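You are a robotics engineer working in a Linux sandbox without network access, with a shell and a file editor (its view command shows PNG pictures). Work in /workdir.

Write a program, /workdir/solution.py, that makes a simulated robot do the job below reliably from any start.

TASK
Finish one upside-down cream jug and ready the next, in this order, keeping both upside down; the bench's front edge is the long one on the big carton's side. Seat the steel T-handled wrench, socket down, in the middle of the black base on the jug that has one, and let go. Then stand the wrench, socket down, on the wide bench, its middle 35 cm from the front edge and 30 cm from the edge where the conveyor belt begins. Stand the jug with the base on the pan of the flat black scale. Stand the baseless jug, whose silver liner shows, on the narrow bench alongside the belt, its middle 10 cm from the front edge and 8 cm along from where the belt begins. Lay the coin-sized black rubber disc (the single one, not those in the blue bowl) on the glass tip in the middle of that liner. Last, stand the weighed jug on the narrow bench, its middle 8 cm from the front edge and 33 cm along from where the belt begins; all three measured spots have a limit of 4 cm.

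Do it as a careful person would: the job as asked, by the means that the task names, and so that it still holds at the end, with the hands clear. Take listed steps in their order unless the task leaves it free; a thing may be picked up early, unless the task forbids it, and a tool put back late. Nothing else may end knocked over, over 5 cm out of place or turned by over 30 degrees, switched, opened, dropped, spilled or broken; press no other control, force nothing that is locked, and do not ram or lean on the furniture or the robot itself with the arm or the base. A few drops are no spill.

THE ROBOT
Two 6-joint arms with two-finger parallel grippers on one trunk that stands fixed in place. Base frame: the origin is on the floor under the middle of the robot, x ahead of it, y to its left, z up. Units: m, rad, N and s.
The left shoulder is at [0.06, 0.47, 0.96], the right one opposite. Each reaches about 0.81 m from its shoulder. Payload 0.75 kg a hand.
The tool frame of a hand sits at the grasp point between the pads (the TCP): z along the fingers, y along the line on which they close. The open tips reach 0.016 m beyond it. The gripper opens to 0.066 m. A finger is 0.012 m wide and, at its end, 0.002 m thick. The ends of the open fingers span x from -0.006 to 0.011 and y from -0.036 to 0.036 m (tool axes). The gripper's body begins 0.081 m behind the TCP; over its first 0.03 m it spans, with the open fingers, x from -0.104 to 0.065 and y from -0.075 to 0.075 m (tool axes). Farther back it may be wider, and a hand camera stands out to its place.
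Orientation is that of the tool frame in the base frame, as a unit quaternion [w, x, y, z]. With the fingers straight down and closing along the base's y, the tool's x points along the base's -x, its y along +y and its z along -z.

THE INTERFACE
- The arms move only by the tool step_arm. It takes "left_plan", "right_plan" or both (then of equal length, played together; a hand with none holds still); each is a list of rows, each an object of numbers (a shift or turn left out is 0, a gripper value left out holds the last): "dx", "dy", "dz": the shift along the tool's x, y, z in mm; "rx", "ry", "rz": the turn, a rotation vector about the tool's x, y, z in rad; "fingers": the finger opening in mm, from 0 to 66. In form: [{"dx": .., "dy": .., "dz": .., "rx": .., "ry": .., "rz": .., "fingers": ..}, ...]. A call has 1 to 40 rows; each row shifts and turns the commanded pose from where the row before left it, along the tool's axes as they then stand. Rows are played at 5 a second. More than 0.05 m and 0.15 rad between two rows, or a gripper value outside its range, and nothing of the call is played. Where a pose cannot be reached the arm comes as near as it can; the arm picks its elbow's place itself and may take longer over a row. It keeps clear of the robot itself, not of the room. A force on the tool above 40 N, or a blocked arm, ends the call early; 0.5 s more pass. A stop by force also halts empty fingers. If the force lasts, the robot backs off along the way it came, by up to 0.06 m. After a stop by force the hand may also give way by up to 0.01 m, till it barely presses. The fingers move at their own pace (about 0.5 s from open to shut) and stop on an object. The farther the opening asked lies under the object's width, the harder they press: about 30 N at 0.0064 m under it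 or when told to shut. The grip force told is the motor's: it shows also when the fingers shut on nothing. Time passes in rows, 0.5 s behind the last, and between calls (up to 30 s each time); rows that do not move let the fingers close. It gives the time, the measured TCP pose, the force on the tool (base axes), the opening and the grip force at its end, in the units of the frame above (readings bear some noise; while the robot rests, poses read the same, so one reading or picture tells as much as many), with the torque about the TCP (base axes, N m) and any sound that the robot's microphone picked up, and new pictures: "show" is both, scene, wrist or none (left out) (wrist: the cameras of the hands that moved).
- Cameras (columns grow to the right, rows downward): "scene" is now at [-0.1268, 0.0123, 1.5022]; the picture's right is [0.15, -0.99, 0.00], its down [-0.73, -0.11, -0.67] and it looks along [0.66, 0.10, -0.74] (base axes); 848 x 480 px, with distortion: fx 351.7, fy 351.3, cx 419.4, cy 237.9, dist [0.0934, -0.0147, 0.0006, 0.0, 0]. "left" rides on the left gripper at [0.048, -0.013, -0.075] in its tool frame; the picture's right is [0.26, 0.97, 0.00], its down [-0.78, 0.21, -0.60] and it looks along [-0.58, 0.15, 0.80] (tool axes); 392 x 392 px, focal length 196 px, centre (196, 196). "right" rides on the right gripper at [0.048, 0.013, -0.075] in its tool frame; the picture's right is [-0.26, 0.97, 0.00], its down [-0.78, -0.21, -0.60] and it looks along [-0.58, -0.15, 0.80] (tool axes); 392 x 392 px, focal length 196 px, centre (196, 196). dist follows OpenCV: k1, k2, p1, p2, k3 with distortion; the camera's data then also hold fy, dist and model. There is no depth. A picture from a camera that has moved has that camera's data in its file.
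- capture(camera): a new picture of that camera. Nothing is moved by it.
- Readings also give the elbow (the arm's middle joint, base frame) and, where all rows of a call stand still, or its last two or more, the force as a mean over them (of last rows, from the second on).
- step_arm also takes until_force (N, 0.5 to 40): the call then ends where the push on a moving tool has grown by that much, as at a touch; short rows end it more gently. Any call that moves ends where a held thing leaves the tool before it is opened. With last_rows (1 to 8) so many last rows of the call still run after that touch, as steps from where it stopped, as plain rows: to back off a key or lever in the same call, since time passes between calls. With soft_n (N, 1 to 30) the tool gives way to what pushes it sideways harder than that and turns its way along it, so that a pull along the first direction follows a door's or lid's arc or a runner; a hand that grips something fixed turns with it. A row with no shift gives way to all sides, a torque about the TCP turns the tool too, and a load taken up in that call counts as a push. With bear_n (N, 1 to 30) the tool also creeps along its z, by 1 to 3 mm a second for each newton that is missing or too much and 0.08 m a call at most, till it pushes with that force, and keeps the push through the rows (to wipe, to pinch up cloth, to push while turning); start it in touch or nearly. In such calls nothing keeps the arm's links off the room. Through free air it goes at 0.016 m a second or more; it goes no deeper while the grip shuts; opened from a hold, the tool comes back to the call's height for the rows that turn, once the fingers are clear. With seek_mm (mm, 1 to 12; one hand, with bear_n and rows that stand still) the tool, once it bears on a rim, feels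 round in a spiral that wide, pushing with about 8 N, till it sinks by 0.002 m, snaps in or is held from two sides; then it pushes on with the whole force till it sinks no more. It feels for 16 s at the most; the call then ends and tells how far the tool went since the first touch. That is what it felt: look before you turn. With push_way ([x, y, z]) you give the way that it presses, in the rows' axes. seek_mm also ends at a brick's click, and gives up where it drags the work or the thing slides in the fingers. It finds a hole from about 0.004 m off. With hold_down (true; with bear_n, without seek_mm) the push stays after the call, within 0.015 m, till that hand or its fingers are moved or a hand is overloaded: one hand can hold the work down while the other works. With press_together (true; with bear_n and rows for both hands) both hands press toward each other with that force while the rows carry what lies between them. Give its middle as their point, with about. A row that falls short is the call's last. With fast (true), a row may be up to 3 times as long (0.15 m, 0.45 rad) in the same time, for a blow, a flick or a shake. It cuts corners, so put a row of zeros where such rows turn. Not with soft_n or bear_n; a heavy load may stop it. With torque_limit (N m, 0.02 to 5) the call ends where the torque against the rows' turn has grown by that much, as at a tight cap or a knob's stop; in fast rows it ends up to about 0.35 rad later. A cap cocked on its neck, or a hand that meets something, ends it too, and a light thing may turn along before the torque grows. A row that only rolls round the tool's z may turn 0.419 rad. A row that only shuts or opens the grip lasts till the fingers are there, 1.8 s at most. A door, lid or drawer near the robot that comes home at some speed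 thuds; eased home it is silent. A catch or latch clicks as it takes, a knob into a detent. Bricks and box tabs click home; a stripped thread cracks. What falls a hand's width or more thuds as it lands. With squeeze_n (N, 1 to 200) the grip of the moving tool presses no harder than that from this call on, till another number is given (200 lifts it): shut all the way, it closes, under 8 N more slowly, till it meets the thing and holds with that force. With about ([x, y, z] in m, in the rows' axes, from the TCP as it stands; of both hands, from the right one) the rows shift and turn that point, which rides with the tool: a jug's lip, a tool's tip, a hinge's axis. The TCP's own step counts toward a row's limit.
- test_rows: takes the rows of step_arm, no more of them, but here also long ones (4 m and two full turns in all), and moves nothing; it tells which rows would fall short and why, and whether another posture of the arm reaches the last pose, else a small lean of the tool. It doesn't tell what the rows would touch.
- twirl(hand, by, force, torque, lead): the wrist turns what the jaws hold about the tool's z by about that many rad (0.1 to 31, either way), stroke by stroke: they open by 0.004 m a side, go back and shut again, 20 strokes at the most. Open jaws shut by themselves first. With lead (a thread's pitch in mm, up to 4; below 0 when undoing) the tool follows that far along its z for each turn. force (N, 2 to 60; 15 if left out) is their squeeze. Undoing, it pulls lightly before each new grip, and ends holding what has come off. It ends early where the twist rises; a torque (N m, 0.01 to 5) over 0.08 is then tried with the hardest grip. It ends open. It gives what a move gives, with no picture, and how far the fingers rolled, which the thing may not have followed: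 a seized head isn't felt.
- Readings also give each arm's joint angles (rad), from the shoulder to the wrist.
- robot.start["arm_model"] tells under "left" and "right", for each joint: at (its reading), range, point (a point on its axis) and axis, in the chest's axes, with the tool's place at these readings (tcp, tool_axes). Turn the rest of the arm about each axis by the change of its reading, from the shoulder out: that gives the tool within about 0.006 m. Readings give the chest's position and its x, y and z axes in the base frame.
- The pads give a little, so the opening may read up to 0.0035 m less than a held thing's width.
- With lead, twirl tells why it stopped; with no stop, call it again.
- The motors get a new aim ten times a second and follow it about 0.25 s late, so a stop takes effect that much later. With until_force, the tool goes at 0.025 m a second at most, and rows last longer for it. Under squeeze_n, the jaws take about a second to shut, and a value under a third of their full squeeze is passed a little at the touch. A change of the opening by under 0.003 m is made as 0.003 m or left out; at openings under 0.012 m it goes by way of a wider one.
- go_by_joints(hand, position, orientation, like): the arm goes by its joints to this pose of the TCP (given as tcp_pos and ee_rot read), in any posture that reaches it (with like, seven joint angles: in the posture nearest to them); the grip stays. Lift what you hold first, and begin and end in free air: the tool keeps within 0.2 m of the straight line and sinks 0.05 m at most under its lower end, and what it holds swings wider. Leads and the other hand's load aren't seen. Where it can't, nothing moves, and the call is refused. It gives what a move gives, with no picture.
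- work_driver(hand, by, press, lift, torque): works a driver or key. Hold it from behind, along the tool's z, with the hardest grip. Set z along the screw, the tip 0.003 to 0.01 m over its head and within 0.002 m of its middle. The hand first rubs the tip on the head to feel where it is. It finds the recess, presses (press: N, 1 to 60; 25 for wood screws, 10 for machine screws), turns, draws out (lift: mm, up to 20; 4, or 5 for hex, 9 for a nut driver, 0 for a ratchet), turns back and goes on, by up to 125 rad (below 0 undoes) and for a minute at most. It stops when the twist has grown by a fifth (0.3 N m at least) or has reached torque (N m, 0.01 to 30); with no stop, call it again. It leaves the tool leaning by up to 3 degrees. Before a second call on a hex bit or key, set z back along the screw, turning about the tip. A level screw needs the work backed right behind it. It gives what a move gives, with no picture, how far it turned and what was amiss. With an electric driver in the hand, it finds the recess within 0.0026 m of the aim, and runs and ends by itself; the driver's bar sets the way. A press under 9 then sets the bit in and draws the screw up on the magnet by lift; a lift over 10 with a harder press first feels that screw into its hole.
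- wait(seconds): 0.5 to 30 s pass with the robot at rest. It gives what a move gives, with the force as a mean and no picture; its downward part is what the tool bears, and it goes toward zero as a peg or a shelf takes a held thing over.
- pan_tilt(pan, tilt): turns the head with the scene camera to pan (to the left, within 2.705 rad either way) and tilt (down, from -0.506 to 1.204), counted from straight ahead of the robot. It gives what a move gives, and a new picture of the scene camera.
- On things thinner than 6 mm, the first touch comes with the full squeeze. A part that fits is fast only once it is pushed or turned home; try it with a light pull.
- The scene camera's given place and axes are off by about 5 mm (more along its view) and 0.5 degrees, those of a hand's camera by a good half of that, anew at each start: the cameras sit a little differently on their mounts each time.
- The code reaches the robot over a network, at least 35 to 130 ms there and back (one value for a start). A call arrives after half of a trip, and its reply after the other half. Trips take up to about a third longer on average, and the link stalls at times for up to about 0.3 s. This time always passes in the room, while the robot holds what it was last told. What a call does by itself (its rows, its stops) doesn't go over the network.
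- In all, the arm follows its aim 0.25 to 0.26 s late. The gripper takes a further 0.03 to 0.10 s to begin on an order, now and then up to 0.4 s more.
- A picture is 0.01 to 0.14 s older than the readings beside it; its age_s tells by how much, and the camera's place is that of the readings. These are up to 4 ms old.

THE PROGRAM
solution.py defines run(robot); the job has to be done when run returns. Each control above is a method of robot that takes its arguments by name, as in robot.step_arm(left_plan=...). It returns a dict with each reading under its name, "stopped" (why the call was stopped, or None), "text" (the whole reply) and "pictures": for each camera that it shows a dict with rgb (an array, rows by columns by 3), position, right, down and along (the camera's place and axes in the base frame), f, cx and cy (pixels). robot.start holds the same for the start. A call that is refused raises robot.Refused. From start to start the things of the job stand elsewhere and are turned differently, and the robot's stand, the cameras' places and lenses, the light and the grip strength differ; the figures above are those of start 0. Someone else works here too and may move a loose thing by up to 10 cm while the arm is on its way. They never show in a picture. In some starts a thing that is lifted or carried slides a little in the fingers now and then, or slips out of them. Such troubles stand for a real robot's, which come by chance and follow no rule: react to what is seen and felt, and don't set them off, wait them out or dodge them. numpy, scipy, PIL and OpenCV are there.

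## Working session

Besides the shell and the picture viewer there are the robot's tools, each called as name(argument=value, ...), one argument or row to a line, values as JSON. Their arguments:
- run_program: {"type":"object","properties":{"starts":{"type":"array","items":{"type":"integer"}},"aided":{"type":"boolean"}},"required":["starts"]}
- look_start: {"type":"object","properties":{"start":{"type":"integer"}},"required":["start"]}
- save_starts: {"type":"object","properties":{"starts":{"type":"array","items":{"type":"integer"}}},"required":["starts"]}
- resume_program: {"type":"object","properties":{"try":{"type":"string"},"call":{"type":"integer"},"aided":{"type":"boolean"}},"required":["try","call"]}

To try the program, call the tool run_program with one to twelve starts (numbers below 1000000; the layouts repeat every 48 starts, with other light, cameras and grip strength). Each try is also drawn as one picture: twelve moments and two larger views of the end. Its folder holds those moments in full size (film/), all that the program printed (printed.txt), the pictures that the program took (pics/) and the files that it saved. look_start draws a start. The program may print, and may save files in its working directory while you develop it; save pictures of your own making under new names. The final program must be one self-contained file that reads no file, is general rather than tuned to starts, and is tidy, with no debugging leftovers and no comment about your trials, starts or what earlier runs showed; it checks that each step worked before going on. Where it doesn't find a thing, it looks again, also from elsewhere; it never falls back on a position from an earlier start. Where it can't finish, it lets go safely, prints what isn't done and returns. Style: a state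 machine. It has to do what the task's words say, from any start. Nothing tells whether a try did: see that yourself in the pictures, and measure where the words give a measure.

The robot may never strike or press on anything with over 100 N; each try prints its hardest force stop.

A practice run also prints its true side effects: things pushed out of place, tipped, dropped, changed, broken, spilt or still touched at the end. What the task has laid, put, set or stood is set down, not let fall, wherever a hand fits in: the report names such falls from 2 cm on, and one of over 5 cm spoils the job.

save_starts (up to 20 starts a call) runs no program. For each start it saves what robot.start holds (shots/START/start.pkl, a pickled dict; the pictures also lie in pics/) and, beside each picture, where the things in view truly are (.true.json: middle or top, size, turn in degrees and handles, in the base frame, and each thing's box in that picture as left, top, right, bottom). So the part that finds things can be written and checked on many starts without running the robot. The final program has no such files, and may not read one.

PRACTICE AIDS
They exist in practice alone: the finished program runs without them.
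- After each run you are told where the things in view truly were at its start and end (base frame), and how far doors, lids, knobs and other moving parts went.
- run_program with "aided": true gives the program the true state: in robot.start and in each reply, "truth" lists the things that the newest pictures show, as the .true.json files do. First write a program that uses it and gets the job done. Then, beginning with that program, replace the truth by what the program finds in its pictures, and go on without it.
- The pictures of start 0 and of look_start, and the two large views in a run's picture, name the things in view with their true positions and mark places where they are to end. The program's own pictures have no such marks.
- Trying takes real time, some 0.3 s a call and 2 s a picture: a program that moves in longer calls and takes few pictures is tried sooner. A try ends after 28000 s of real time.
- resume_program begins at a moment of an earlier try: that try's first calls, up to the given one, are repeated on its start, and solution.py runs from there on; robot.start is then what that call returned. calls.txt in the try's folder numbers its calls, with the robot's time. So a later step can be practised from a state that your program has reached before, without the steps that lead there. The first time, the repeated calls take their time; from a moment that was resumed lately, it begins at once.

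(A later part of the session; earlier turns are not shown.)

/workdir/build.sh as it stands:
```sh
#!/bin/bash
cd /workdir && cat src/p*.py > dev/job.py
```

View /workdir/view/a.png

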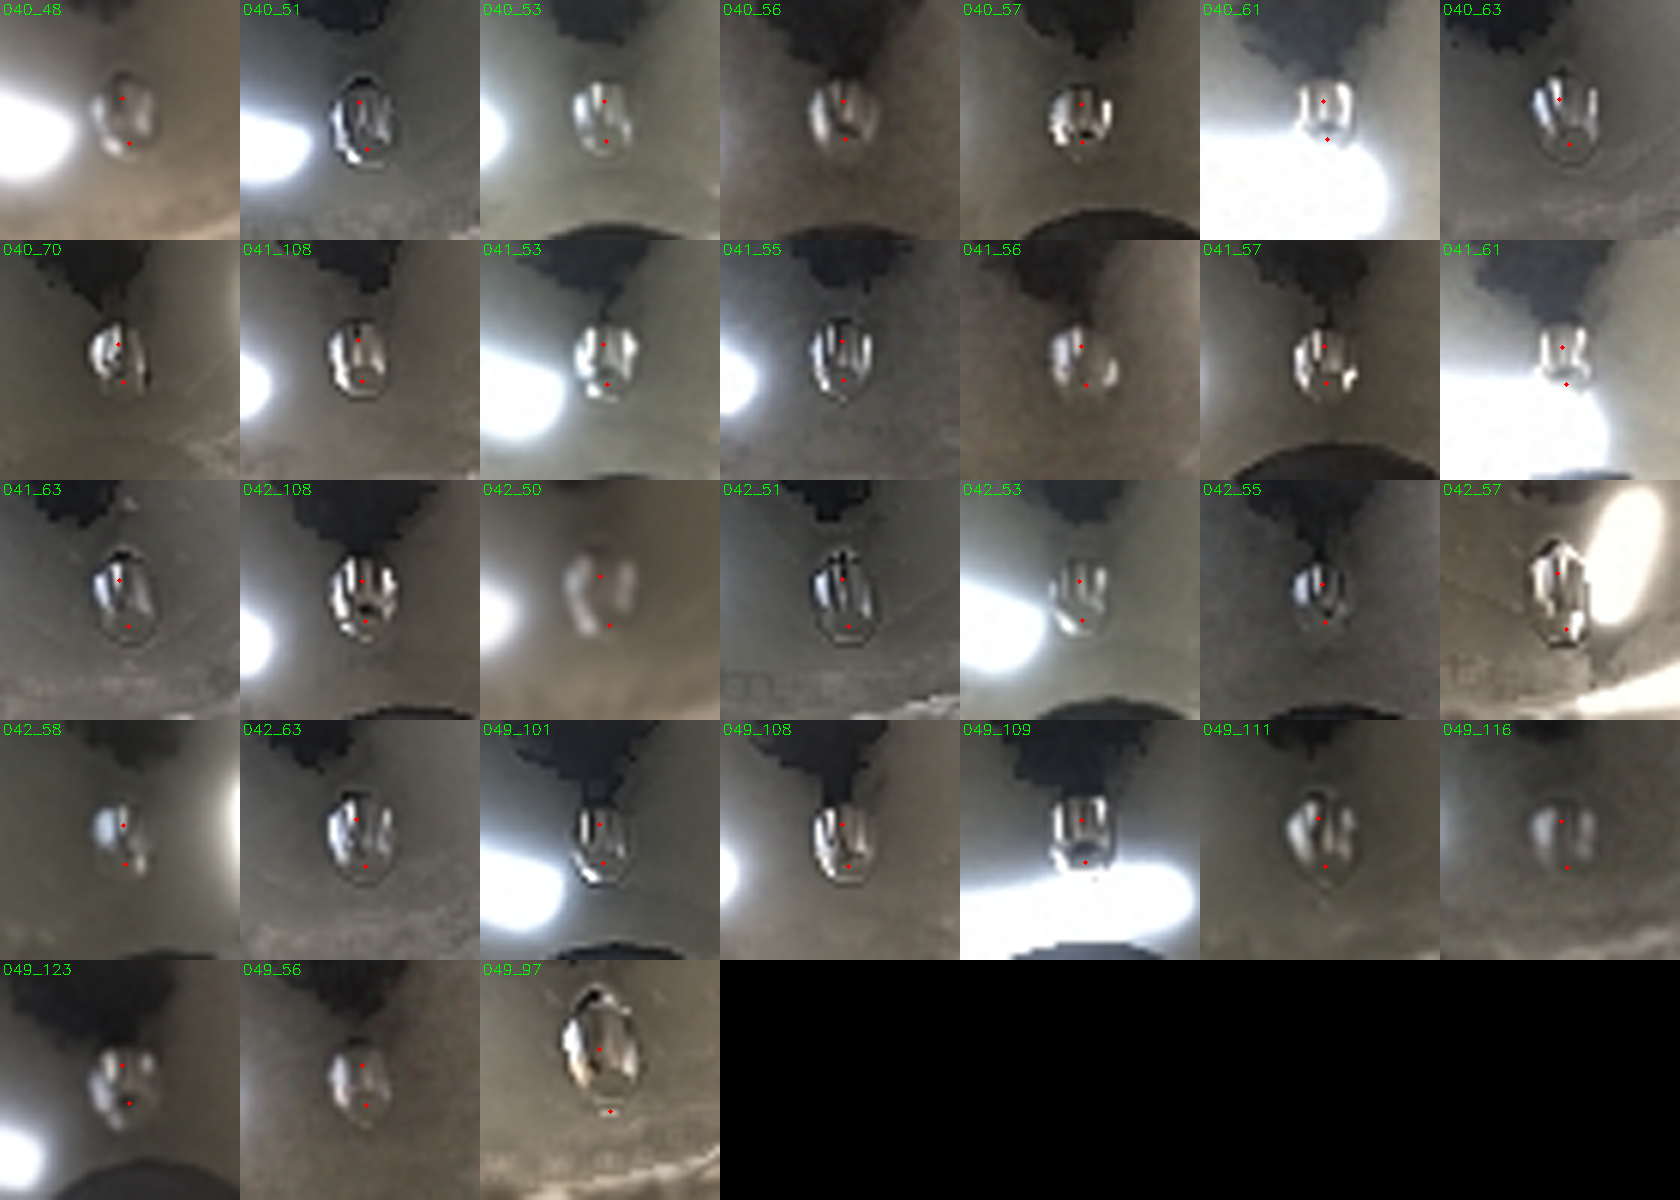

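```bash
cd /workdir && grep -v ' S \|by_joints' runs/049_start123/out.txt | cut -c1-190 | sed -n '/lay_disc/,/stand_weighed/p' | head -48
```

```text
#150 lay_disc t=337.6 socket w [654. 300. 756.] y-103 t0 z0.72; based va [ 553. -205.  859.] y79 t0 z0.738; baseless [415. -81. 841.] y-21 t0 z0.72; rubber t [ 380. -260.  724.] y-90 t0 z0.7
  #150-150 is_seated False true [ -11.7 -188.  -223. ] t0 dyaw -24.0 cpu 0.0
  #151-151 choose right z [0.08, 0.29, -0.96] p [ 386.7 -259.7  737.6] q [ 26.   30.1 120.2  35.5  23.1 -80.5] dyaw 0 q [ 46.2  24.   77.1   9.7  64.9 -31.5] cpu 0.1
  #153 find H Disc 1.00/43 [ 381.4 -259.8  719.9] yaw -0.2 tilt [ 0.4 -0.3] d [ 6.5 -0.7  0.6]
  #155 find H Disc 1.00/74 [ 380.7 -261.   719.7] yaw -0.2 tilt [ 1.6 -1. ] d [-0.8 -1.2 -0.2]
  #157 find H Disc NONE near [ 379.4 -263.   719.3] 
Trouble while laying the disc on the glass tip: the disc is not where it was.
#157 let_go t=348.6 
#160 lay_disc t=353.5 socket w [654. 300. 756.] y-103 t0 z0.72; based va [ 553. -205.  859.] y79 t0 z0.738; baseless [415. -81. 841.] y-21 t0 z0.72; rubber t [ 337. -317.  724.] y-89 t0 z0.7
  #160-160 is_seated False true [ -54.7 -245.  -223. ] t0 dyaw -23.0 cpu 0.0
  #162-162 choose right z [-0.05, 0.19, -0.98] p [ 342.  -314.6  737.2] q [  21.    26.3  128.1   28.5   27.6 -109.1] dyaw -45 q [ 48.4  25.7  73.8   3.2  68.1 -12.2] cpu 0.2
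  #164 find H Disc 1.00/42 [ 336.5 -318.7  717.3] yaw -0.2 tilt [-0.9  0.4] d [-0.2  0.9 -2. ]
  #166 find H Disc 1.00/74 [ 336.6 -318.5  718.6] yaw -0.2 tilt [ 0.5 -0.4] d [0.1 0.1 1.3]
  #168 find H Disc 1.00/83 [ 336.3 -319.   718.9] yaw -0.2 tilt [-0.3  0. ] d [0.2 0.1 0.4]
  #173 find H Disc 1.00/92 [ 336.6 -318.4  720. ] yaw -0.2 tilt [-0.4 -0.1] d [0.3 0.4 1.1]
  #178 find H Disc 1.00/92 [ 336.4 -318.3  720. ] yaw -0.2 tilt [-0.1 -0. ] d [-0.2 -0.   0.1]
  #183 find H Disc 1.00/92 [ 336.7 -318.1  719.9] yaw -0.2 tilt [-0.   0.2] d [ 0.3  0.1 -0.1]
  #188 find H Disc 1.00/92 [ 336.6 -318.3  719.8] yaw -0.2 tilt [ 0.  -0.2] d [-0.1 -0.2 -0.1]
  #167-188 straddle_disc [-0.8 -1.2 -1.2] cpu 0.3
  #162-189 take w 31.0 off [-6.7  0.8 -0.1] skew [ 0.   1.  -0.2] held-nominal [ 0.2 -0.5 -0.1] cpu 0.4
Trouble while laying the disc on the glass tip: the disc has slipped from the fingers.
#190 let_go t=399.5 
#193 lay_disc t=405.4 socket w [654. 300. 756.] y-103 t0 z0.72; based va [ 553. -205.  859.] y79 t0 z0.738; baseless [415. -81. 841.] y-21 t0 z0.72; rubber t [ 335. -317.  724.] y-88 t0 z0.7
  #193-193 is_seated False true [ -56.7 -245.  -223. ] t0 dyaw -22.0 cpu 0.0
  #195-195 choose right z [0.17, -0.1, -0.98] p [ 345.4 -322.1  737.3] q [ 34.3  24.9 131.5 -32.4  21.2  94.7] dyaw 75 q [49.8 25.8 73.6 -1.1 68.2  5.3] cpu 0.3
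  #197 find H Disc 1.00/43 [ 332.6 -320.2  718.2] yaw -0.1 tilt [0.3 0.8] d [-2.1 -1.2 -1.6]
  #199 find H Disc 1.00/73 [ 334.3 -321.1  718.8] yaw -0.1 tilt [-0.7  0.2] d [ 1.7 -0.9  0.5]
  #201 find H Disc 1.00/82 [ 334.7 -320.3  718.9] yaw -0.1 tilt [ 0.1 -0.2] d [ 0.2 -0.1  0.1]
  #206 find H Disc 1.00/92 [ 335.6 -321.1  719.9] yaw -0.1 tilt [0.2 0.3] d [ 1.1 -0.7  1. ]
  #211 find H Disc 0.99/91 [ 335.7 -321.2  720. ] yaw -0.1 tilt [0.2 0.1] d [-0.1 -0.1  0.2]
  #200-211 straddle_disc [-1.9  2.  -0.4] cpu 0.2
  #195-212 take w 22.1 off [-5.7 -1.5  0. ] skew [-0.3  0.7 -0.2] held-nominal [-1.5  0.9  0.4] cpu 0.3
  #214 held H Disc 0.77/63 [ 331.5 -318.   750. ] yaw -0.7 tilt [-0.7  0.7] d [-3.6  2.6 -0.2]
  #213-214 check_load w 22.1 rubber t [ 331. -315.  754.] y-94 t1 z0.749 cpu 0.4
  #216 held H Disc 0.82/66 [ 387.9  -78.7 1003.7] yaw 75.0 tilt [-6.4  1.7] d [-1.9 -0.9  3.4]
  #216-216 check_load w 22.1 rubber t [ 390.  -76. 1005.] y-19 t1 z1.001 cpu 0.4
  #216 find H BaselessJug 0.88/145 [387.4 -73.8 719.7] yaw -27.9 tilt [0.4 0.4] d [-1.9  2.  -0.3]
  #215-216 compare est [-2.2 -3.2 61. ] [-0.9  6.9  6.8] true [-1.7 -4.  58. ] t1 dyaw -43.0 cpu 1.0
  #218 held H Disc 0.86/69 [390.2 -76.1 982.5] yaw 68.2 tilt [-0.2  0.1] d [ 0. -0.  0.]
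  #218-218 check_load w 22.1 rubber t [392. -74. 984.] y-25 t8 z0.978 cpu 0.0
  #218 find H BaselessJug 0.92/145 [389.3 -75.  719.4] yaw -27.9 tilt [0.  0.1] d [ 0.3  0.7 -0.3]
  #217-218 compare est [-0.2 -1.3 40.1] [0.  0.2 0. ] true [ 0.3 -2.  37. ] t8 dyaw 41.0 cpu 0.2
  #221 held H Disc 0.84/67 [390.8 -75.2 955.4] yaw 68.0 tilt [-0.1  0. ] d [0. 0. 0.]
  #221-221 check_load w 22.1 rubber t [393. -72. 957.] y-26 t8 z0.951 cpu 0.0
  #221 find H BaselessJug 0.77/89 [388.3 -75.6 719.2] yaw -27.9 tilt [-0.1  0.6] d [ 0.8  0.  -0.2]
  #220-221 compare est [-0.3 -0.5 13.3] [ 0.   0.1 -0.1] true [ 1.3  0.  10. ] t8 dyaw 40.0 cpu 0.1
  #221-251 inch [  0.3   0.5 -11.3] lead [-0.8 34.4 14.1  2.9  2.4  0.3] cpu 0.1
#255 lay_disc t=487.6 socket w [654. 300. 756.] y-103 t0 z0.72; based va [ 553. -205.  859.] y79 t0 z0.738; baseless [415. -81. 841.] y-21 t0 z0.72; rubber t [394. -70. 953.] y-27 t23 z0.941
```

```bash
cd /workdir && ./build.sh && cp -r src src_bak_1720 && cp dev/job.py solution.py && wc solution.py && awk 'length>120' solution.py | wc -l && grep -n "open(\|import \|truth\|print(" solution.py && cat > dev/check.py <<'EOF'
import sys,re,math
# usage: paste of "start wrench_x wrench_y | end wrench | baseless | based | disc | tip"
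for line in sys.stdin:
    v=[float(x) for x in line.split()]
    s,wx,wy=v[:3]; fx,by=wx-.088,wy+.338
    d=lambda x,y,u,w: 100*math.hypot(x-fx-u,y-by-w)
    print(int(s),'wrench %.1f baseless %.1f based %.1f cm; disc-tip %.1f mm'%(d(*v[3:5],.35,.30),d(*v[5:7],.10,-.08),d(*v[7:9],.08,-.33),1000*math.hypot(v[9]-v[11],v[10]-v[12])))
EOF
```

```text
  2126  12406 103529 solution.py
0
6:from contextlib import suppress
7:from copy import copy
8:from itertools import combinations, cycle, groupby, product
9:from typing import NamedTuple
11:import cv2
12:import numpy as np
13:from scipy.spatial.transform import Rotation
1790:                print(f"Trouble while {self.STEPS[state]}: {trouble}.")
1794:            print("The job is done.")
1797:            print("Not done: " + "; ".join(list(self.STEPS.values())[list(self.STEPS).index(state):]) + ".")
1953:                print(f"Trouble with the {arm.load.name}: {trouble}.")
```

run_program(
  starts=[30,31,32,33,34,35,36,37,38,39],
)

```text
start 30: the program ran to its end; ended at 448 s after 252 calls; force stops 0; side effects: none; picture: runs/050_start30/film.png
truly, at the start (base frame, m): socket wrench middle [0.388, -0.238, 0.756], turned -136.0 degrees; jug base middle [0.378, -0.072, 0.96], turned 78.0 degrees; end bench top [0.73, 0.85, 0.72], turned -90.0 degrees; based vacuum jug middle [0.383, -0.048, 0.841], turned 78.0 degrees; baseless vacuum jug middle [0.456, 0.197, 0.841], turned 173.0 degrees; rubber tip guard middle [0.38, -0.16, 0.724], turned -90.0 degrees; glass tip of the liner top [0.481, 0.194, 0.943], turned 53.0 degrees; jug lid middle [0.379, -0.069, 0.729], turned to 0.0 degrees (shut 0.0, open 70.0); jug base middle [0.459, -0.4, 0.896], turned -52.0 degrees; jug base middle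 [0.461, -0.4, 0.878], turned 80.0 degrees; jug base middle [0.461, -0.4, 0.86], turned -171.0 degrees
truly, at the end (base frame, m): socket wrench middle [0.644, 0.388, 0.756], turned -76.0 degrees; jug base middle [0.378, -0.248, 0.96], turned 80.0 degrees; end bench top [0.73, 0.85, 0.72], turned -90.0 degrees; based vacuum jug middle [0.382, -0.224, 0.841], turned 80.0 degrees; kitchen scale pan top [0.55, -0.132, 0.738], turned 0.0 degrees; baseless vacuum jug middle [0.396, 0.02, 0.841], turned 176.0 degrees; rubber tip guard middle [0.421, 0.018, 0.948], turned -36.0 degrees; glass tip of the liner top [0.421, 0.019, 0.943], turned 56.0 degrees; jug base middle [0.459, -0.4, 0.896], turned -52.0 degrees; jug base middle [0.461, -0.4, 0.878], turned 80.0 degrees; jug base middle [0.461, -0.4, 0.86], turned -171.0 degrees; jug base middle [0.46, -0.4, 0.842], turned 35.0 degrees; jug base middle [0.376, -0.521, 0.77], turned 108.0 degrees; jug base middle [0.461, -0.4, 0.824], turned 156.0 degrees; jug base middle [0.384, -0.82, 0.914], turned 148.0 degrees; jug base middle [0.384, -0.82, 0.896], turned 165.0 degrees
truly, parts that move: jug lid turns from 0 (shut) to 70 (open) degrees: 0 at the start, 0 to 0 on the way, 0 at the end; kitchen scale tare button slides from 0 (shut) to 2 (open) mm: -0 at the start, -0 to -0 on the way, -0 at the end; jug lid turns from 0 (shut) to 70 (open) degrees: 0 at the start, 0 to 0 on the way, 0 at the end; jug lid turns from 0 (shut) to 70 (open) degrees: 0 at the start, 0 to 0 on the way, 0 at the end; jug lid turns from 0 (shut) to 70 (open) degrees: 0 at the start, 0 to 0 on the way, 0 at the end; jug lid turns from 0 (shut) to 70 (open) degrees: 0 at the start, 0 to 0 on the way, 0 at the end; jug lid turns from 0 (shut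) to 70 (open) degrees: 0 at the start, 0 to 0 on the way, 0 at the end; jug lid turns from 0 (shut) to 70 (open) degrees: 0 at the start, 0 to 0 on the way, 0 at the end
Trouble while laying the disc on the glass tip: the disc is not where it was.
The job is done.

start 31: the program ran to its end; ended at 403 s after 235 calls; force stops 0; side effects: none; picture: runs/050_start31/film.png
truly, at the start (base frame, m): socket wrench middle [0.388, -0.238, 0.756], turned -136.0 degrees; jug base middle [0.378, -0.072, 0.96], turned 78.0 degrees; end bench top [0.73, 0.85, 0.72], turned -90.0 degrees; based vacuum jug middle [0.383, -0.048, 0.841], turned 78.0 degrees; baseless vacuum jug middle [0.522, 0.182, 0.841], turned 0.0 degrees; rubber tip guard middle [0.38, -0.16, 0.724], turned -90.0 degrees; glass tip of the liner top [0.497, 0.182, 0.943], turned -120.0 degrees; jug base middle [0.459, -0.4, 0.896], turned -52.0 degrees; jug base middle [0.461, -0.4, 0.878], turned 80.0 degrees; jug lid middle [0.379, -0.069, 0.729], turned to 0.0 degrees (shut 0.0, open 70.0); jug base middle [0.46, -0.4, 0.86], turned -171.0 degrees; jug base middle [0.459, -0.4, 0.842], turned 35.0 degrees
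truly, at the end (base frame, m): socket wrench middle [0.643, 0.403, 0.756], turned -72.0 degrees; jug base middle [0.38, -0.247, 0.96], turned 80.0 degrees; end bench top [0.73, 0.85, 0.72], turned -90.0 degrees; based vacuum jug middle [0.384, -0.222, 0.841], turned 80.0 degrees; kitchen scale pan top [0.55, -0.132, 0.738], turned 0.0 degrees; baseless vacuum jug middle [0.417, 0.016, 0.841], turned 2.0 degrees; rubber tip guard middle [0.391, 0.015, 0.948], turned -111.0 degrees; glass tip of the liner top [0.392, 0.015, 0.943], turned -118.0 degrees; jug base middle [0.459, -0.4, 0.896], turned -52.0 degrees; jug base middle [0.461, -0.4, 0.878], turned 80.0 degrees; jug base middle [0.46, -0.4, 0.86], turned -171.0 degrees; jug base middle [0.459, -0.4, 0.842], turned 35.0 degrees; jug base middle [0.376, -0.522, 0.77], turned 108.0 degrees; jug base middle [0.384, -0.82, 0.914], turned 148.0 degrees; jug base middle [0.461, -0.4, 0.824], turned 156.0 degrees; jug base middle [0.384, -0.82, 0.896], turned 164.0 degrees
truly, parts that move: jug lid turns from 0 (shut) to 70 (open) degrees: 0 at the start, 0 to 0 on the way, 0 at the end; kitchen scale tare button slides from 0 (shut) to 2 (open) mm: -0 at the start, -0 to -0 on the way, -0 at the end; mains switch turns from 0 (shut) to 90 (open) degrees: 90 at the start, 90 to 90 on the way, 90 at the end; start button slides from 0 (shut) to 4 (open) mm: -0 at the start, -0 to -0 on the way, -0 at the end
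The job is done.

start 32: the program ran to its end; ended at 498 s after 318 calls; force stops 0; side effects: none; picture: runs/050_start32/film.png
truly, at the start (base frame, m): socket wrench middle [0.388, -0.238, 0.756], turned -136.0 degrees; jug base middle [0.378, -0.072, 0.96], turned 78.0 degrees; based vacuum jug middle [0.383, -0.048, 0.841], turned 78.0 degrees; baseless vacuum jug middle [0.485, 0.192, 0.841], turned 176.0 degrees; rubber tip guard middle [0.38, -0.16, 0.724], turned -90.0 degrees; glass tip of the liner top [0.51, 0.19, 0.943], turned 56.0 degrees; jug base middle [0.459, -0.4, 0.896], turned -52.0 degrees; jug lid middle [0.379, -0.069, 0.729], turned to 0.0 degrees (shut 0.0, open 70.0); jug base middle [0.461, -0.4, 0.878], turned 80.0 degrees; jug base middle [0.461, -0.4, 0.86], turned -171.0 degrees; jug base middle [0.46, -0.4, 0.842], turned 35.0 degrees
truly, at the end (base frame, m): socket wrench middle [0.652, 0.401, 0.756], turned -72.0 degrees; jug base middle [0.379, -0.25, 0.96], turned 62.0 degrees; end bench top [0.73, 0.85, 0.72], turned -90.0 degrees; based vacuum jug middle [0.39, -0.229, 0.841], turned 62.0 degrees; kitchen scale pan top [0.55, -0.132, 0.738], turned 0.0 degrees; baseless vacuum jug middle [0.394, 0.015, 0.841], turned -155.0 degrees; rubber tip guard middle [0.416, 0.025, 0.948], turned -49.0 degrees; glass tip of the liner top [0.416, 0.025, 0.943], turned 85.0 degrees; jug base middle [0.459, -0.4, 0.896], turned -52.0 degrees; jug base middle [0.461, -0.4, 0.878], turned 80.0 degrees; jug base middle [0.461, -0.4, 0.86], turned -171.0 degrees; jug base middle [0.46, -0.4, 0.842], turned 35.0 degrees; jug base middle [0.376, -0.521, 0.77], turned 108.0 degrees; jug base middle [0.461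, -0.4, 0.824], turned 156.0 degrees; jug base middle [0.384, -0.82, 0.914], turned 148.0 degrees; jug base middle [0.384, -0.82, 0.896], turned 165.0 degrees
truly, parts that move: jug lid turns from 0 (shut) to 70 (open) degrees: 0 at the start, 0 to 0 on the way, 0 at the end; kitchen scale tare button slides from 0 (shut) to 2 (open) mm: -0 at the start, -0 to -0 on the way, -0 at the end; jug lid turns from 0 (shut) to 70 (open) degrees: 0 at the start, 0 to 0 on the way, 0 at the end; jug lid turns from 0 (shut) to 70 (open) degrees: 0 at the start, 0 to 0 on the way, 0 at the end; mains switch turns from 0 (shut) to 90 (open) degrees: 90 at the start, 90 to 90 on the way, 90 at the end; jug lid turns from 0 (shut) to 70 (open) degrees: 0 at the start, 0 to 0 on the way, 0 at the end; jug lid turns from 0 (shut) to 70 (open) degrees: 0 at the start, 0 to 0 on the way, 0 at the end; jug lid turns from 0 (shut) to 70 (open) degrees: 0 at the start, 0 to 0 on the way, 0 at the end
The job is done.

start 33: the program ran to its end; ended at 569 s after 288 calls; force stops 0; side effects: tip guard was dropped, not set down; picture: runs/050_start33/film.png
truly, at the start (base frame, m): socket wrench middle [0.438, -0.238, 0.756], turned -136.0 degrees; jug base middle [0.428, -0.072, 0.96], turned 78.0 degrees; based vacuum jug middle [0.433, -0.048, 0.841], turned 78.0 degrees; baseless vacuum jug middle [0.541, 0.188, 0.841], turned -6.0 degrees; rubber tip guard middle [0.43, -0.16, 0.724], turned -90.0 degrees; glass tip of the liner top [0.516, 0.191, 0.943], turned -126.0 degrees; jug lid middle [0.429, -0.069, 0.729], turned to 0.0 degrees (shut 0.0, open 70.0); jug base middle [0.509, -0.4, 0.896], turned -52.0 degrees
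truly, at the end (base frame, m): socket wrench middle [0.705, 0.384, 0.756], turned -107.0 degrees; jug base middle [0.593, -0.129, 0.978], turned 78.0 degrees; end bench top [0.78, 0.85, 0.72], turned -90.0 degrees; based vacuum jug middle [0.599, -0.104, 0.859], turned 78.0 degrees; baseless vacuum jug middle [0.477, 0.018, 0.841], turned 3.0 degrees; rubber tip guard middle [0.443, -0.04, 0.929], turned -63.0 degrees; glass tip of the liner top [0.453, 0.017, 0.943], turned -117.0 degrees; jug base middle [0.509, -0.4, 0.896], turned -52.0 degrees; jug base middle [0.511, -0.4, 0.878], turned 80.0 degrees; jug base middle [0.511, -0.4, 0.86], turned -171.0 degrees; jug base middle [0.51, -0.4, 0.842], turned 35.0 degrees; jug base middle [0.426, -0.521, 0.77], turned 108.0 degrees; jug base middle [0.434, -0.82, 0.914], turned 148.0 degrees; jug base middle [0.511, -0.4, 0.824], turned 156.0 degrees; jug base middle [0.434, -0.82, 0.896], turned 165.0 degrees; jug base middle [0.426, -0.522, 0.752], turned 62.0 degrees
truly, parts that move: jug lid turns from 0 (shut) to 70 (open) degrees: 0 at the start, 0 to 0 on the way, 0 at the end; kitchen scale tare button slides from 0 (shut) to 2 (open) mm: -0 at the start, -0 to -0 on the way, -0 at the end; mains switch turns from 0 (shut) to 90 (open) degrees: 90 at the start, 90 to 90 on the way, 90 at the end; start button slides from 0 (shut) to 4 (open) mm: -0 at the start, -0 to -0 on the way, -0 at the end; stop button slides from 0 (shut) to 4 (open) mm: -0 at the start, -0 to -0 on the way, -0 at the end; speed dial turns from -110 (shut) to 110 (open) degrees: 0 at the start, 0 to 0 on the way, 0 at the end; jug lid turns from 0 (shut) to 70 (open) degrees: 0 at the start, 0 to 0 on the way, 0 at the end; jug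 lid turns from 0 (shut) to 70 (open) degrees: 0 at the start, 0 to 0 on the way, 0 at the end
Trouble while laying the disc on the glass tip: the right arm was stopped: stopped in row 31 (right hand): the held thing left the tool; the commanded pose is now the measured one.
Trouble while laying the disc on the glass tip: no hand can take the disc where it has to go.
Trouble while laying the disc on the glass tip: the disc is not to be found.
Trouble while laying the disc on the glass tip: the disc is not to be found.
Trouble while laying the disc on the glass tip: no hand can take the disc where it has to go.
Trouble while laying the disc on the glass tip: the disc is not to be found.
Trouble while laying the disc on the glass tip: no hand can take the disc where it has to go.
Trouble while laying the disc on the glass tip: the disc is not to be found.
Not done: laying the disc on the glass tip; standing the weighed jug on the narrow bench; making sure that all still stands.

start 34: the program ran to its end; ended at 900 s after 442 calls; force stops 0; side effects: none; picture: runs/050_start34/film.png
truly, at the start (base frame, m): socket wrench middle [0.388, -0.288, 0.756], turned -136.0 degrees; jug base middle [0.378, -0.122, 0.96], turned 78.0 degrees; based vacuum jug middle [0.383, -0.098, 0.841], turned 78.0 degrees; baseless vacuum jug middle [0.522, 0.144, 0.841], turned -3.0 degrees; rubber tip guard middle [0.38, -0.21, 0.724], turned -90.0 degrees; glass tip of the liner top [0.497, 0.145, 0.943], turned -123.0 degrees; jug base middle [0.459, -0.45, 0.896], turned -52.0 degrees; jug base middle [0.461, -0.45, 0.878], turned 80.0 degrees; jug base middle [0.46, -0.45, 0.86], turned -171.0 degrees; jug base middle [0.459, -0.45, 0.842], turned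 35.0 degrees
truly, at the end (base frame, m): socket wrench middle [0.639, 0.339, 0.756], turned -98.0 degrees; jug base middle [0.366, -0.295, 0.96], turned 57.0 degrees; end bench top [0.73, 0.8, 0.72], turned -90.0 degrees; based vacuum jug middle [0.38, -0.274, 0.841], turned 57.0 degrees; kitchen scale pan top [0.55, -0.182, 0.738], turned 0.0 degrees; baseless vacuum jug middle [0.411, -0.046, 0.841], turned -14.0 degrees; rubber tip guard middle [0.387, -0.04, 0.948], turned -76.0 degrees; glass tip of the liner top [0.387, -0.04, 0.943], turned -134.0 degrees; jug base middle [0.459, -0.45, 0.896], turned -52.0 degrees; jug base middle [0.461, -0.45, 0.878], turned 80.0 degrees; jug base middle [0.46, -0.45, 0.86], turned -171.0 degrees; jug base middle [0.459, -0.45, 0.842], turned 35.0 degrees; jug base middle [0.461, -0.45, 0.824], turned 156.0 degrees; jug base middle [0.46, -0.45, 0.806], turned 62.0 degrees; jug base middle [0.376, -0.572, 0.77], turned 108.0 degrees; jug base middle [0.46, -0.45, 0.788], turned -36.0 degrees
truly, parts that move: jug lid turns from 0 (shut) to 70 (open) degrees: 0 at the start, 0 to 0 on the way, 0 at the end; kitchen scale tare button slides from 0 (shut) to 2 (open) mm: -0 at the start, -0 to -0 on the way, -0 at the end; mains switch turns from 0 (shut) to 90 (open) degrees: 90 at the start, 90 to 90 on the way, 90 at the end; start button slides from 0 (shut) to 4 (open) mm: -0 at the start, -0 to -0 on the way, -0 at the end; jug lid turns from 0 (shut) to 70 (open) degrees: 0 at the start, 0 to 0 on the way, 0 at the end; jug lid turns from 0 (shut) to 70 (open) degrees: 0 at the start, 0 to 0 on the way, 0 at the end; jug lid turns from 0 (shut) to 70 (open) degrees: 0 at the start, 0 to 0 on the way, 0 at the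 end; jug lid turns from 0 (shut) to 70 (open) degrees: 0 at the start, 0 to 0 on the way, 0 at the end
Trouble while standing the wrench on the wide bench: the based is not where it was.
Trouble while standing the wrench on the wide bench: the based is not where it was.
Trouble while standing the wrench on the wide bench: the based is not where it was.
Trouble while standing the wrench on the wide bench: the based is not where it was.
Trouble while standing the wrench on the wide bench: the based is not where it was.
Trouble while standing the wrench on the wide bench: the based is not where it was.
Trouble while standing the wrench on the wide bench: the based is not where it was.
Trouble while standing the wrench on the wide bench: the based is not where it was.
Trouble while standing the wrench on the wide bench: the based is not where it was.
Trouble while standing the wrench on the wide bench: the based is not where it was.
Trouble while standing the wrench on the wide bench: the based is not where it was.
The job is done.

start 35: the program ran to its end; ended at 551 s after 287 calls; force stops 0; side effects: none; picture: runs/050_start35/film.png
truly, at the start (base frame, m): socket wrench middle [0.438, -0.288, 0.756], turned -136.0 degrees; jug base middle [0.428, -0.122, 0.96], turned 78.0 degrees; based vacuum jug middle [0.433, -0.098, 0.841], turned 78.0 degrees; baseless vacuum jug middle [0.533, 0.136, 0.841], turned -1.0 degrees; rubber tip guard middle [0.43, -0.21, 0.724], turned -90.0 degrees; glass tip of the liner top [0.508, 0.136, 0.943], turned -121.0 degrees; jug base middle [0.509, -0.45, 0.896], turned -52.0 degrees; jug lid middle [0.429, -0.119, 0.729], turned to 0.0 degrees (shut 0.0, open 70.0); jug base middle [0.511,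 -0.45, 0.878], turned 80.0 degrees; jug base middle [0.51, -0.45, 0.86], turned -171.0 degrees; jug base middle [0.509, -0.45, 0.842], turned 35.0 degrees
truly, at the end (base frame, m): socket wrench middle [0.692, 0.342, 0.756], turned -103.0 degrees; jug base middle [0.427, -0.297, 0.96], turned 61.0 degrees; end bench top [0.78, 0.8, 0.72], turned -90.0 degrees; based vacuum jug middle [0.439, -0.275, 0.841], turned 61.0 degrees; kitchen scale pan top [0.6, -0.182, 0.738], turned 0.0 degrees; baseless vacuum jug middle [0.468, -0.039, 0.841], turned -10.0 degrees; rubber tip guard middle [0.444, -0.035, 0.948], turned -130.0 degrees; glass tip of the liner top [0.444, -0.035, 0.943], turned -130.0 degrees; jug base middle [0.509, -0.45, 0.896], turned -52.0 degrees; jug base middle [0.511, -0.45, 0.878], turned 80.0 degrees; jug base middle [0.51, -0.45, 0.86], turned -171.0 degrees; jug base middle [0.509, -0.45, 0.842], turned 35.0 degrees; jug base middle [0.511, -0.45, 0.824], turned 156.0 degrees; jug base middle [0.426, -0.572, 0.77], turned 108.0 degrees; jug base middle [0.51, -0.45, 0.806], turned 62.0 degrees; jug base middle [0.426, -0.572, 0.752], turned 62.0 degrees
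truly, parts that move: jug lid turns from 0 (shut) to 70 (open) degrees: 0 at the start, 0 to 0 on the way, 0 at the end; kitchen scale tare button slides from 0 (shut) to 2 (open) mm: -0 at the start, -0 to -0 on the way, -0 at the end; mains switch turns from 0 (shut) to 90 (open) degrees: 90 at the start, 90 to 90 on the way, 90 at the end; start button slides from 0 (shut) to 4 (open) mm: -0 at the start, -0 to -0 on the way, -0 at the end; stop button slides from 0 (shut) to 4 (open) mm: -0 at the start, -0 to -0 on the way, -0 at the end
Trouble while standing the jug with the base on the scale: the right arm was stopped: stopped in row 6 (right hand): the held thing left the tool; the commanded pose is now the measured one.
The job is done.

start 36: the program ran to its end; ended at 431 s after 238 calls; force stops 0; side effects: none; picture: runs/050_start36/film.png
truly, at the start (base frame, m): socket wrench middle [0.388, -0.288, 0.756], turned -136.0 degrees; jug base middle [0.378, -0.122, 0.96], turned 78.0 degrees; based vacuum jug middle [0.383, -0.098, 0.841], turned 78.0 degrees; baseless vacuum jug middle [0.478, 0.118, 0.841], turned -176.0 degrees; rubber tip guard middle [0.38, -0.21, 0.724], turned -90.0 degrees; glass tip of the liner top [0.503, 0.12, 0.943], turned 64.0 degrees; jug base middle [0.459, -0.45, 0.896], turned -52.0 degrees; jug base middle [0.461, -0.45, 0.878], turned 80.0 degrees; jug base middle [0.461, -0.45, 0.86], turned -171.0 degrees; jug lid middle [0.379, -0.119, 0.729], turned to 0.0 degrees (shut 0.0, open 70.0); jug base middle [0.46, -0.45, 0.842], turned 35.0 degrees; jug base middle [0.461, -0.45, 0.824], turned 156.0 degrees; jug base middle [0.46, -0.45, 0.806], turned 62.0 degrees
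truly, at the end (base frame, m): socket wrench middle [0.649, 0.365, 0.756], turned -105.0 degrees; jug base middle [0.379, -0.291, 0.96], turned 74.0 degrees; end bench top [0.73, 0.8, 0.72], turned -90.0 degrees; based vacuum jug middle [0.386, -0.267, 0.841], turned 74.0 degrees; kitchen scale pan top [0.55, -0.182, 0.738], turned 0.0 degrees; baseless vacuum jug middle [0.393, -0.028, 0.841], turned -158.0 degrees; rubber tip guard middle [0.416, -0.019, 0.948], turned -125.0 degrees; glass tip of the liner top [0.416, -0.019, 0.943], turned 82.0 degrees; jug base middle [0.459, -0.45, 0.896], turned -52.0 degrees; jug base middle [0.461, -0.45, 0.878], turned 80.0 degrees; jug base middle [0.461, -0.45, 0.86], turned -171.0 degrees; jug base middle [0.46, -0.45, 0.842], turned 35.0 degrees; jug base middle [0.461, -0.45, 0.824], turned 156.0 degrees; jug base middle [0.46, -0.45, 0.806], turned 62.0 degrees; jug base middle [0.376, -0.571, 0.77], turned 108.0 degrees; jug base middle [0.46, -0.45, 0.788], turned -36.0 degrees
truly, parts that move: jug lid turns from 0 (shut) to 70 (open) degrees: 0 at the start, 0 to 0 on the way, 0 at the end; kitchen scale tare button slides from 0 (shut) to 2 (open) mm: -0 at the start, -0 to -0 on the way, -0 at the end; jug lid turns from 0 (shut) to 70 (open) degrees: 0 at the start, 0 to 0 on the way, 0 at the end; jug lid turns from 0 (shut) to 70 (open) degrees: 0 at the start, 0 to 0 on the way, 0 at the end; start button slides from 0 (shut) to 4 (open) mm: -0 at the start, -0 to -0 on the way, -0 at the end; jug lid turns from 0 (shut) to 70 (open) degrees: 0 at the start, 0 to 0 on the way, 0 at the end; jug lid turns from 0 (shut) to 70 (open) degrees: 0 at the start, 0 to 0 on the way, 0 at the end; jug lid turns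 from 0 (shut) to 70 (open) degrees: 0 at the start, 0 to 0 on the way, 0 at the end
The job is done.

start 37: the program ran to its end; ended at 420 s after 224 calls; force stops 0; side effects: none; picture: runs/050_start37/film.png
truly, at the start (base frame, m): socket wrench middle [0.388, -0.338, 0.756], turned -136.0 degrees; jug base middle [0.378, -0.172, 0.96], turned 78.0 degrees; end bench top [0.73, 0.75, 0.72], turned -90.0 degrees; based vacuum jug middle [0.383, -0.148, 0.841], turned 78.0 degrees; baseless vacuum jug middle [0.468, 0.097, 0.841], turned -173.0 degrees; rubber tip guard middle [0.38, -0.26, 0.724], turned -90.0 degrees; glass tip of the liner top [0.493, 0.1, 0.943], turned 67.0 degrees; jug base middle [0.459, -0.5, 0.896], turned -52.0 degrees; jug lid middle [0.379, -0.169, 0.729], turned to 0.0 degrees (shut 0.0, open 70.0); jug base middle [0.461, -0.5, 0.878], turned 80.0 degrees; jug base middle [0.461, -0.5, 0.86], turned -171.0 degrees; jug base middle [0.46, -0.5, 0.842], turned 35.0 degrees; jug lid middle [0.49, 0.1, 0.729], turned to 0.0 degrees (shut 0.0, open 70.0)
truly, at the end (base frame, m): socket wrench middle [0.668, 0.297, 0.756], turned -93.0 degrees; jug base middle [0.38, -0.344, 0.96], turned 73.0 degrees; end bench top [0.73, 0.75, 0.72], turned -90.0 degrees; based vacuum jug middle [0.387, -0.32, 0.841], turned 73.0 degrees; kitchen scale pan top [0.55, -0.232, 0.738], turned 0.0 degrees; baseless vacuum jug middle [0.401, -0.087, 0.841], turned -158.0 degrees; rubber tip guard middle [0.423, -0.077, 0.948], turned -109.0 degrees; glass tip of the liner top [0.424, -0.077, 0.943], turned 82.0 degrees; jug base middle [0.459, -0.5, 0.896], turned -52.0 degrees; jug base middle [0.461, -0.5, 0.878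], turned 80.0 degrees; jug base middle [0.461, -0.5, 0.86], turned -171.0 degrees; jug base middle [0.46, -0.5, 0.842], turned 35.0 degrees; jug base middle [0.461, -0.5, 0.824], turned 156.0 degrees; jug base middle [0.46, -0.5, 0.806], turned 62.0 degrees; jug base middle [0.376, -0.621, 0.77], turned 108.0 degrees; jug base middle [0.46, -0.5, 0.788], turned -36.0 degrees
truly, parts that move: jug lid turns from 0 (shut) to 70 (open) degrees: 0 at the start, 0 to 0 on the way, 0 at the end; jug lid turns from 0 (shut) to 70 (open) degrees: 0 at the start, 0 to 0 on the way, 0 at the end; jug lid turns from 0 (shut) to 70 (open) degrees: 0 at the start, 0 to 0 on the way, 0 at the end; kitchen scale tare button slides from 0 (shut) to 2 (open) mm: -0 at the start, -0 to -0 on the way, -0 at the end; mains switch turns from 0 (shut) to 90 (open) degrees: 90 at the start, 90 to 90 on the way, 90 at the end; start button slides from 0 (shut) to 4 (open) mm: -0 at the start, -0 to -0 on the way, -0 at the end; stop button slides from 0 (shut) to 4 (open) mm: -0 at the start, -0 to -0 on the way, -0 at the end; jug lid turns from 0 (shut) to 70 (open) degrees: 0 at the start, 0 to 0 on the way, 0 at the end
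The job is done.

start 38: the program ran to its end; ended at 439 s after 263 calls; force stops 0; side effects: none; picture: runs/050_start38/film.png
truly, at the start (base frame, m): socket wrench middle [0.338, -0.238, 0.756], turned -136.0 degrees; jug base middle [0.328, -0.072, 0.96], turned 78.0 degrees; end bench top [0.68, 0.85, 0.72], turned -90.0 degrees; based vacuum jug middle [0.333, -0.048, 0.841], turned 78.0 degrees; baseless vacuum jug middle [0.407, 0.181, 0.841], turned 173.0 degrees; rubber tip guard middle [0.33, -0.16, 0.724], turned -90.0 degrees; glass tip of the liner top [0.432, 0.178, 0.943], turned 53.0 degrees; jug base middle [0.409, -0.4, 0.896], turned -52.0 degrees; jug base middle [0.411, -0.4, 0.878], turned 80.0 degrees; jug base middle [0.41, -0.4, 0.86], turned -171.0 degrees; jug lid middle [0.429, 0.178, 0.729], turned to 0.0 degrees (shut 0.0, open 70.0); jug lid middle [0.329, -0.069, 0.729], turned to 0.0 degrees (shut 0.0, open 70.0); jug base middle [0.409, -0.4, 0.842], turned 35.0 degrees
truly, at the end (base frame, m): socket wrench middle [0.595, 0.406, 0.756], turned -87.0 degrees; jug base middle [0.329, -0.243, 0.96], turned 67.0 degrees; end bench top [0.68, 0.85, 0.72], turned -90.0 degrees; based vacuum jug middle [0.338, -0.221, 0.841], turned 67.0 degrees; kitchen scale pan top [0.5, -0.132, 0.738], turned 0.0 degrees; baseless vacuum jug middle [0.339, 0.014, 0.841], turned 174.0 degrees; rubber tip guard middle [0.364, 0.012, 0.948], turned -32.0 degrees; glass tip of the liner top [0.364, 0.012, 0.943], turned 54.0 degrees; jug base middle [0.409, -0.4, 0.896], turned -52.0 degrees; jug base middle [0.411, -0.4, 0.878], turned 80.0 degrees; jug base middle [0.41, -0.4, 0.86], turned -171.0 degrees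; jug base middle [0.409, -0.4, 0.842], turned 35.0 degrees; jug base middle [0.411, -0.4, 0.824], turned 156.0 degrees; jug base middle [0.326, -0.522, 0.77], turned 108.0 degrees; jug base middle [0.334, -0.82, 0.914], turned 148.0 degrees; jug base middle [0.41, -0.4, 0.806], turned 62.0 degrees
truly, parts that move: jug lid turns from 0 (shut) to 70 (open) degrees: 0 at the start, 0 to 0 on the way, 0 at the end; jug lid turns from 0 (shut) to 70 (open) degrees: 0 at the start, 0 to 0 on the way, 0 at the end; jug lid turns from 0 (shut) to 70 (open) degrees: 0 at the start, 0 to 0 on the way, 0 at the end; kitchen scale tare button slides from 0 (shut) to 2 (open) mm: -0 at the start, -0 to -0 on the way, -0 at the end; jug lid turns from 0 (shut) to 70 (open) degrees: 0 at the start, 0 to 0 on the way, 0 at the end; jug lid turns from 0 (shut) to 70 (open) degrees: 0 at the start, 0 to 0 on the way, 0 at the end; jug lid turns from 0 (shut) to 70 (open) degrees: 0 at the start, 0 to 0 on the way, 0 at the end; jug lid turns from 0 (shut) to 70 (open) degrees: 0 at the start, 0 to 0 on the way, 0 at the end
The job is done.

start 39: the program ran to its end; ended at 505 s after 324 calls; force stops 0; side effects: none; picture: runs/050_start39/film.png
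truly, at the start (base frame, m): socket wrench middle [0.438, -0.288, 0.756], turned -136.0 degrees; jug base middle [0.428, -0.122, 0.96], turned 78.0 degrees; based vacuum jug middle [0.433, -0.098, 0.841], turned 78.0 degrees; baseless vacuum jug middle [0.563, 0.126, 0.841], turned 8.0 degrees; rubber tip guard middle [0.43, -0.21, 0.724], turned -90.0 degrees; glass tip of the liner top [0.538, 0.123, 0.943], turned -112.0 degrees; jug base middle [0.509, -0.45, 0.896], turned -52.0 degrees; jug lid middle [0.429, -0.119, 0.729], turned to 0.0 degrees (shut 0.0, open 70.0); jug base middle [0.511, -0.45, 0.878], turned 80.0 degrees; jug base middle [0.51, -0.45, 0.86], turned -171.0 degrees; jug base middle [0.509, -0.45, 0.842], turned 35.0 degrees
truly, at the end (base frame, m): socket wrench middle [0.701, 0.357, 0.756], turned -100.0 degrees; jug base middle [0.429, -0.298, 0.96], turned 65.0 degrees; end bench top [0.78, 0.8, 0.72], turned -90.0 degrees; based vacuum jug middle [0.439, -0.275, 0.841], turned 65.0 degrees; kitchen scale pan top [0.6, -0.182, 0.738], turned 0.0 degrees; baseless vacuum jug middle [0.467, -0.035, 0.841], turned 3.0 degrees; rubber tip guard middle [0.443, -0.036, 0.948], turned -128.0 degrees; glass tip of the liner top [0.443, -0.036, 0.943], turned -117.0 degrees; jug base middle [0.509, -0.45, 0.896], turned -52.0 degrees; jug base middle [0.511, -0.45, 0.878], turned 80.0 degrees; jug base middle [0.51, -0.45, 0.86], turned -171.0 degrees; jug base middle [0.509, -0.45, 0.842], turned 35.0 degrees; jug base middle [0.511, -0.45, 0.824], turned 156.0 degrees; jug base middle [0.426, -0.572, 0.77], turned 108.0 degrees; jug base middle [0.51, -0.45, 0.806], turned 62.0 degrees; jug base middle [0.426, -0.572, 0.752], turned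 62.0 degrees
truly, parts that move: jug lid turns from 0 (shut) to 70 (open) degrees: 0 at the start, 0 to 0 on the way, 0 at the end; kitchen scale tare button slides from 0 (shut) to 2 (open) mm: -0 at the start, -0 to -0 on the way, -0 at the end; mains switch turns from 0 (shut) to 90 (open) degrees: 90 at the start, 90 to 90 on the way, 90 at the end; start button slides from 0 (shut) to 4 (open) mm: -0 at the start, -0 to -0 on the way, -0 at the end; stop button slides from 0 (shut) to 4 (open) mm: -0 at the start, -0 to -0 on the way, -0 at the end
The job is done.
```

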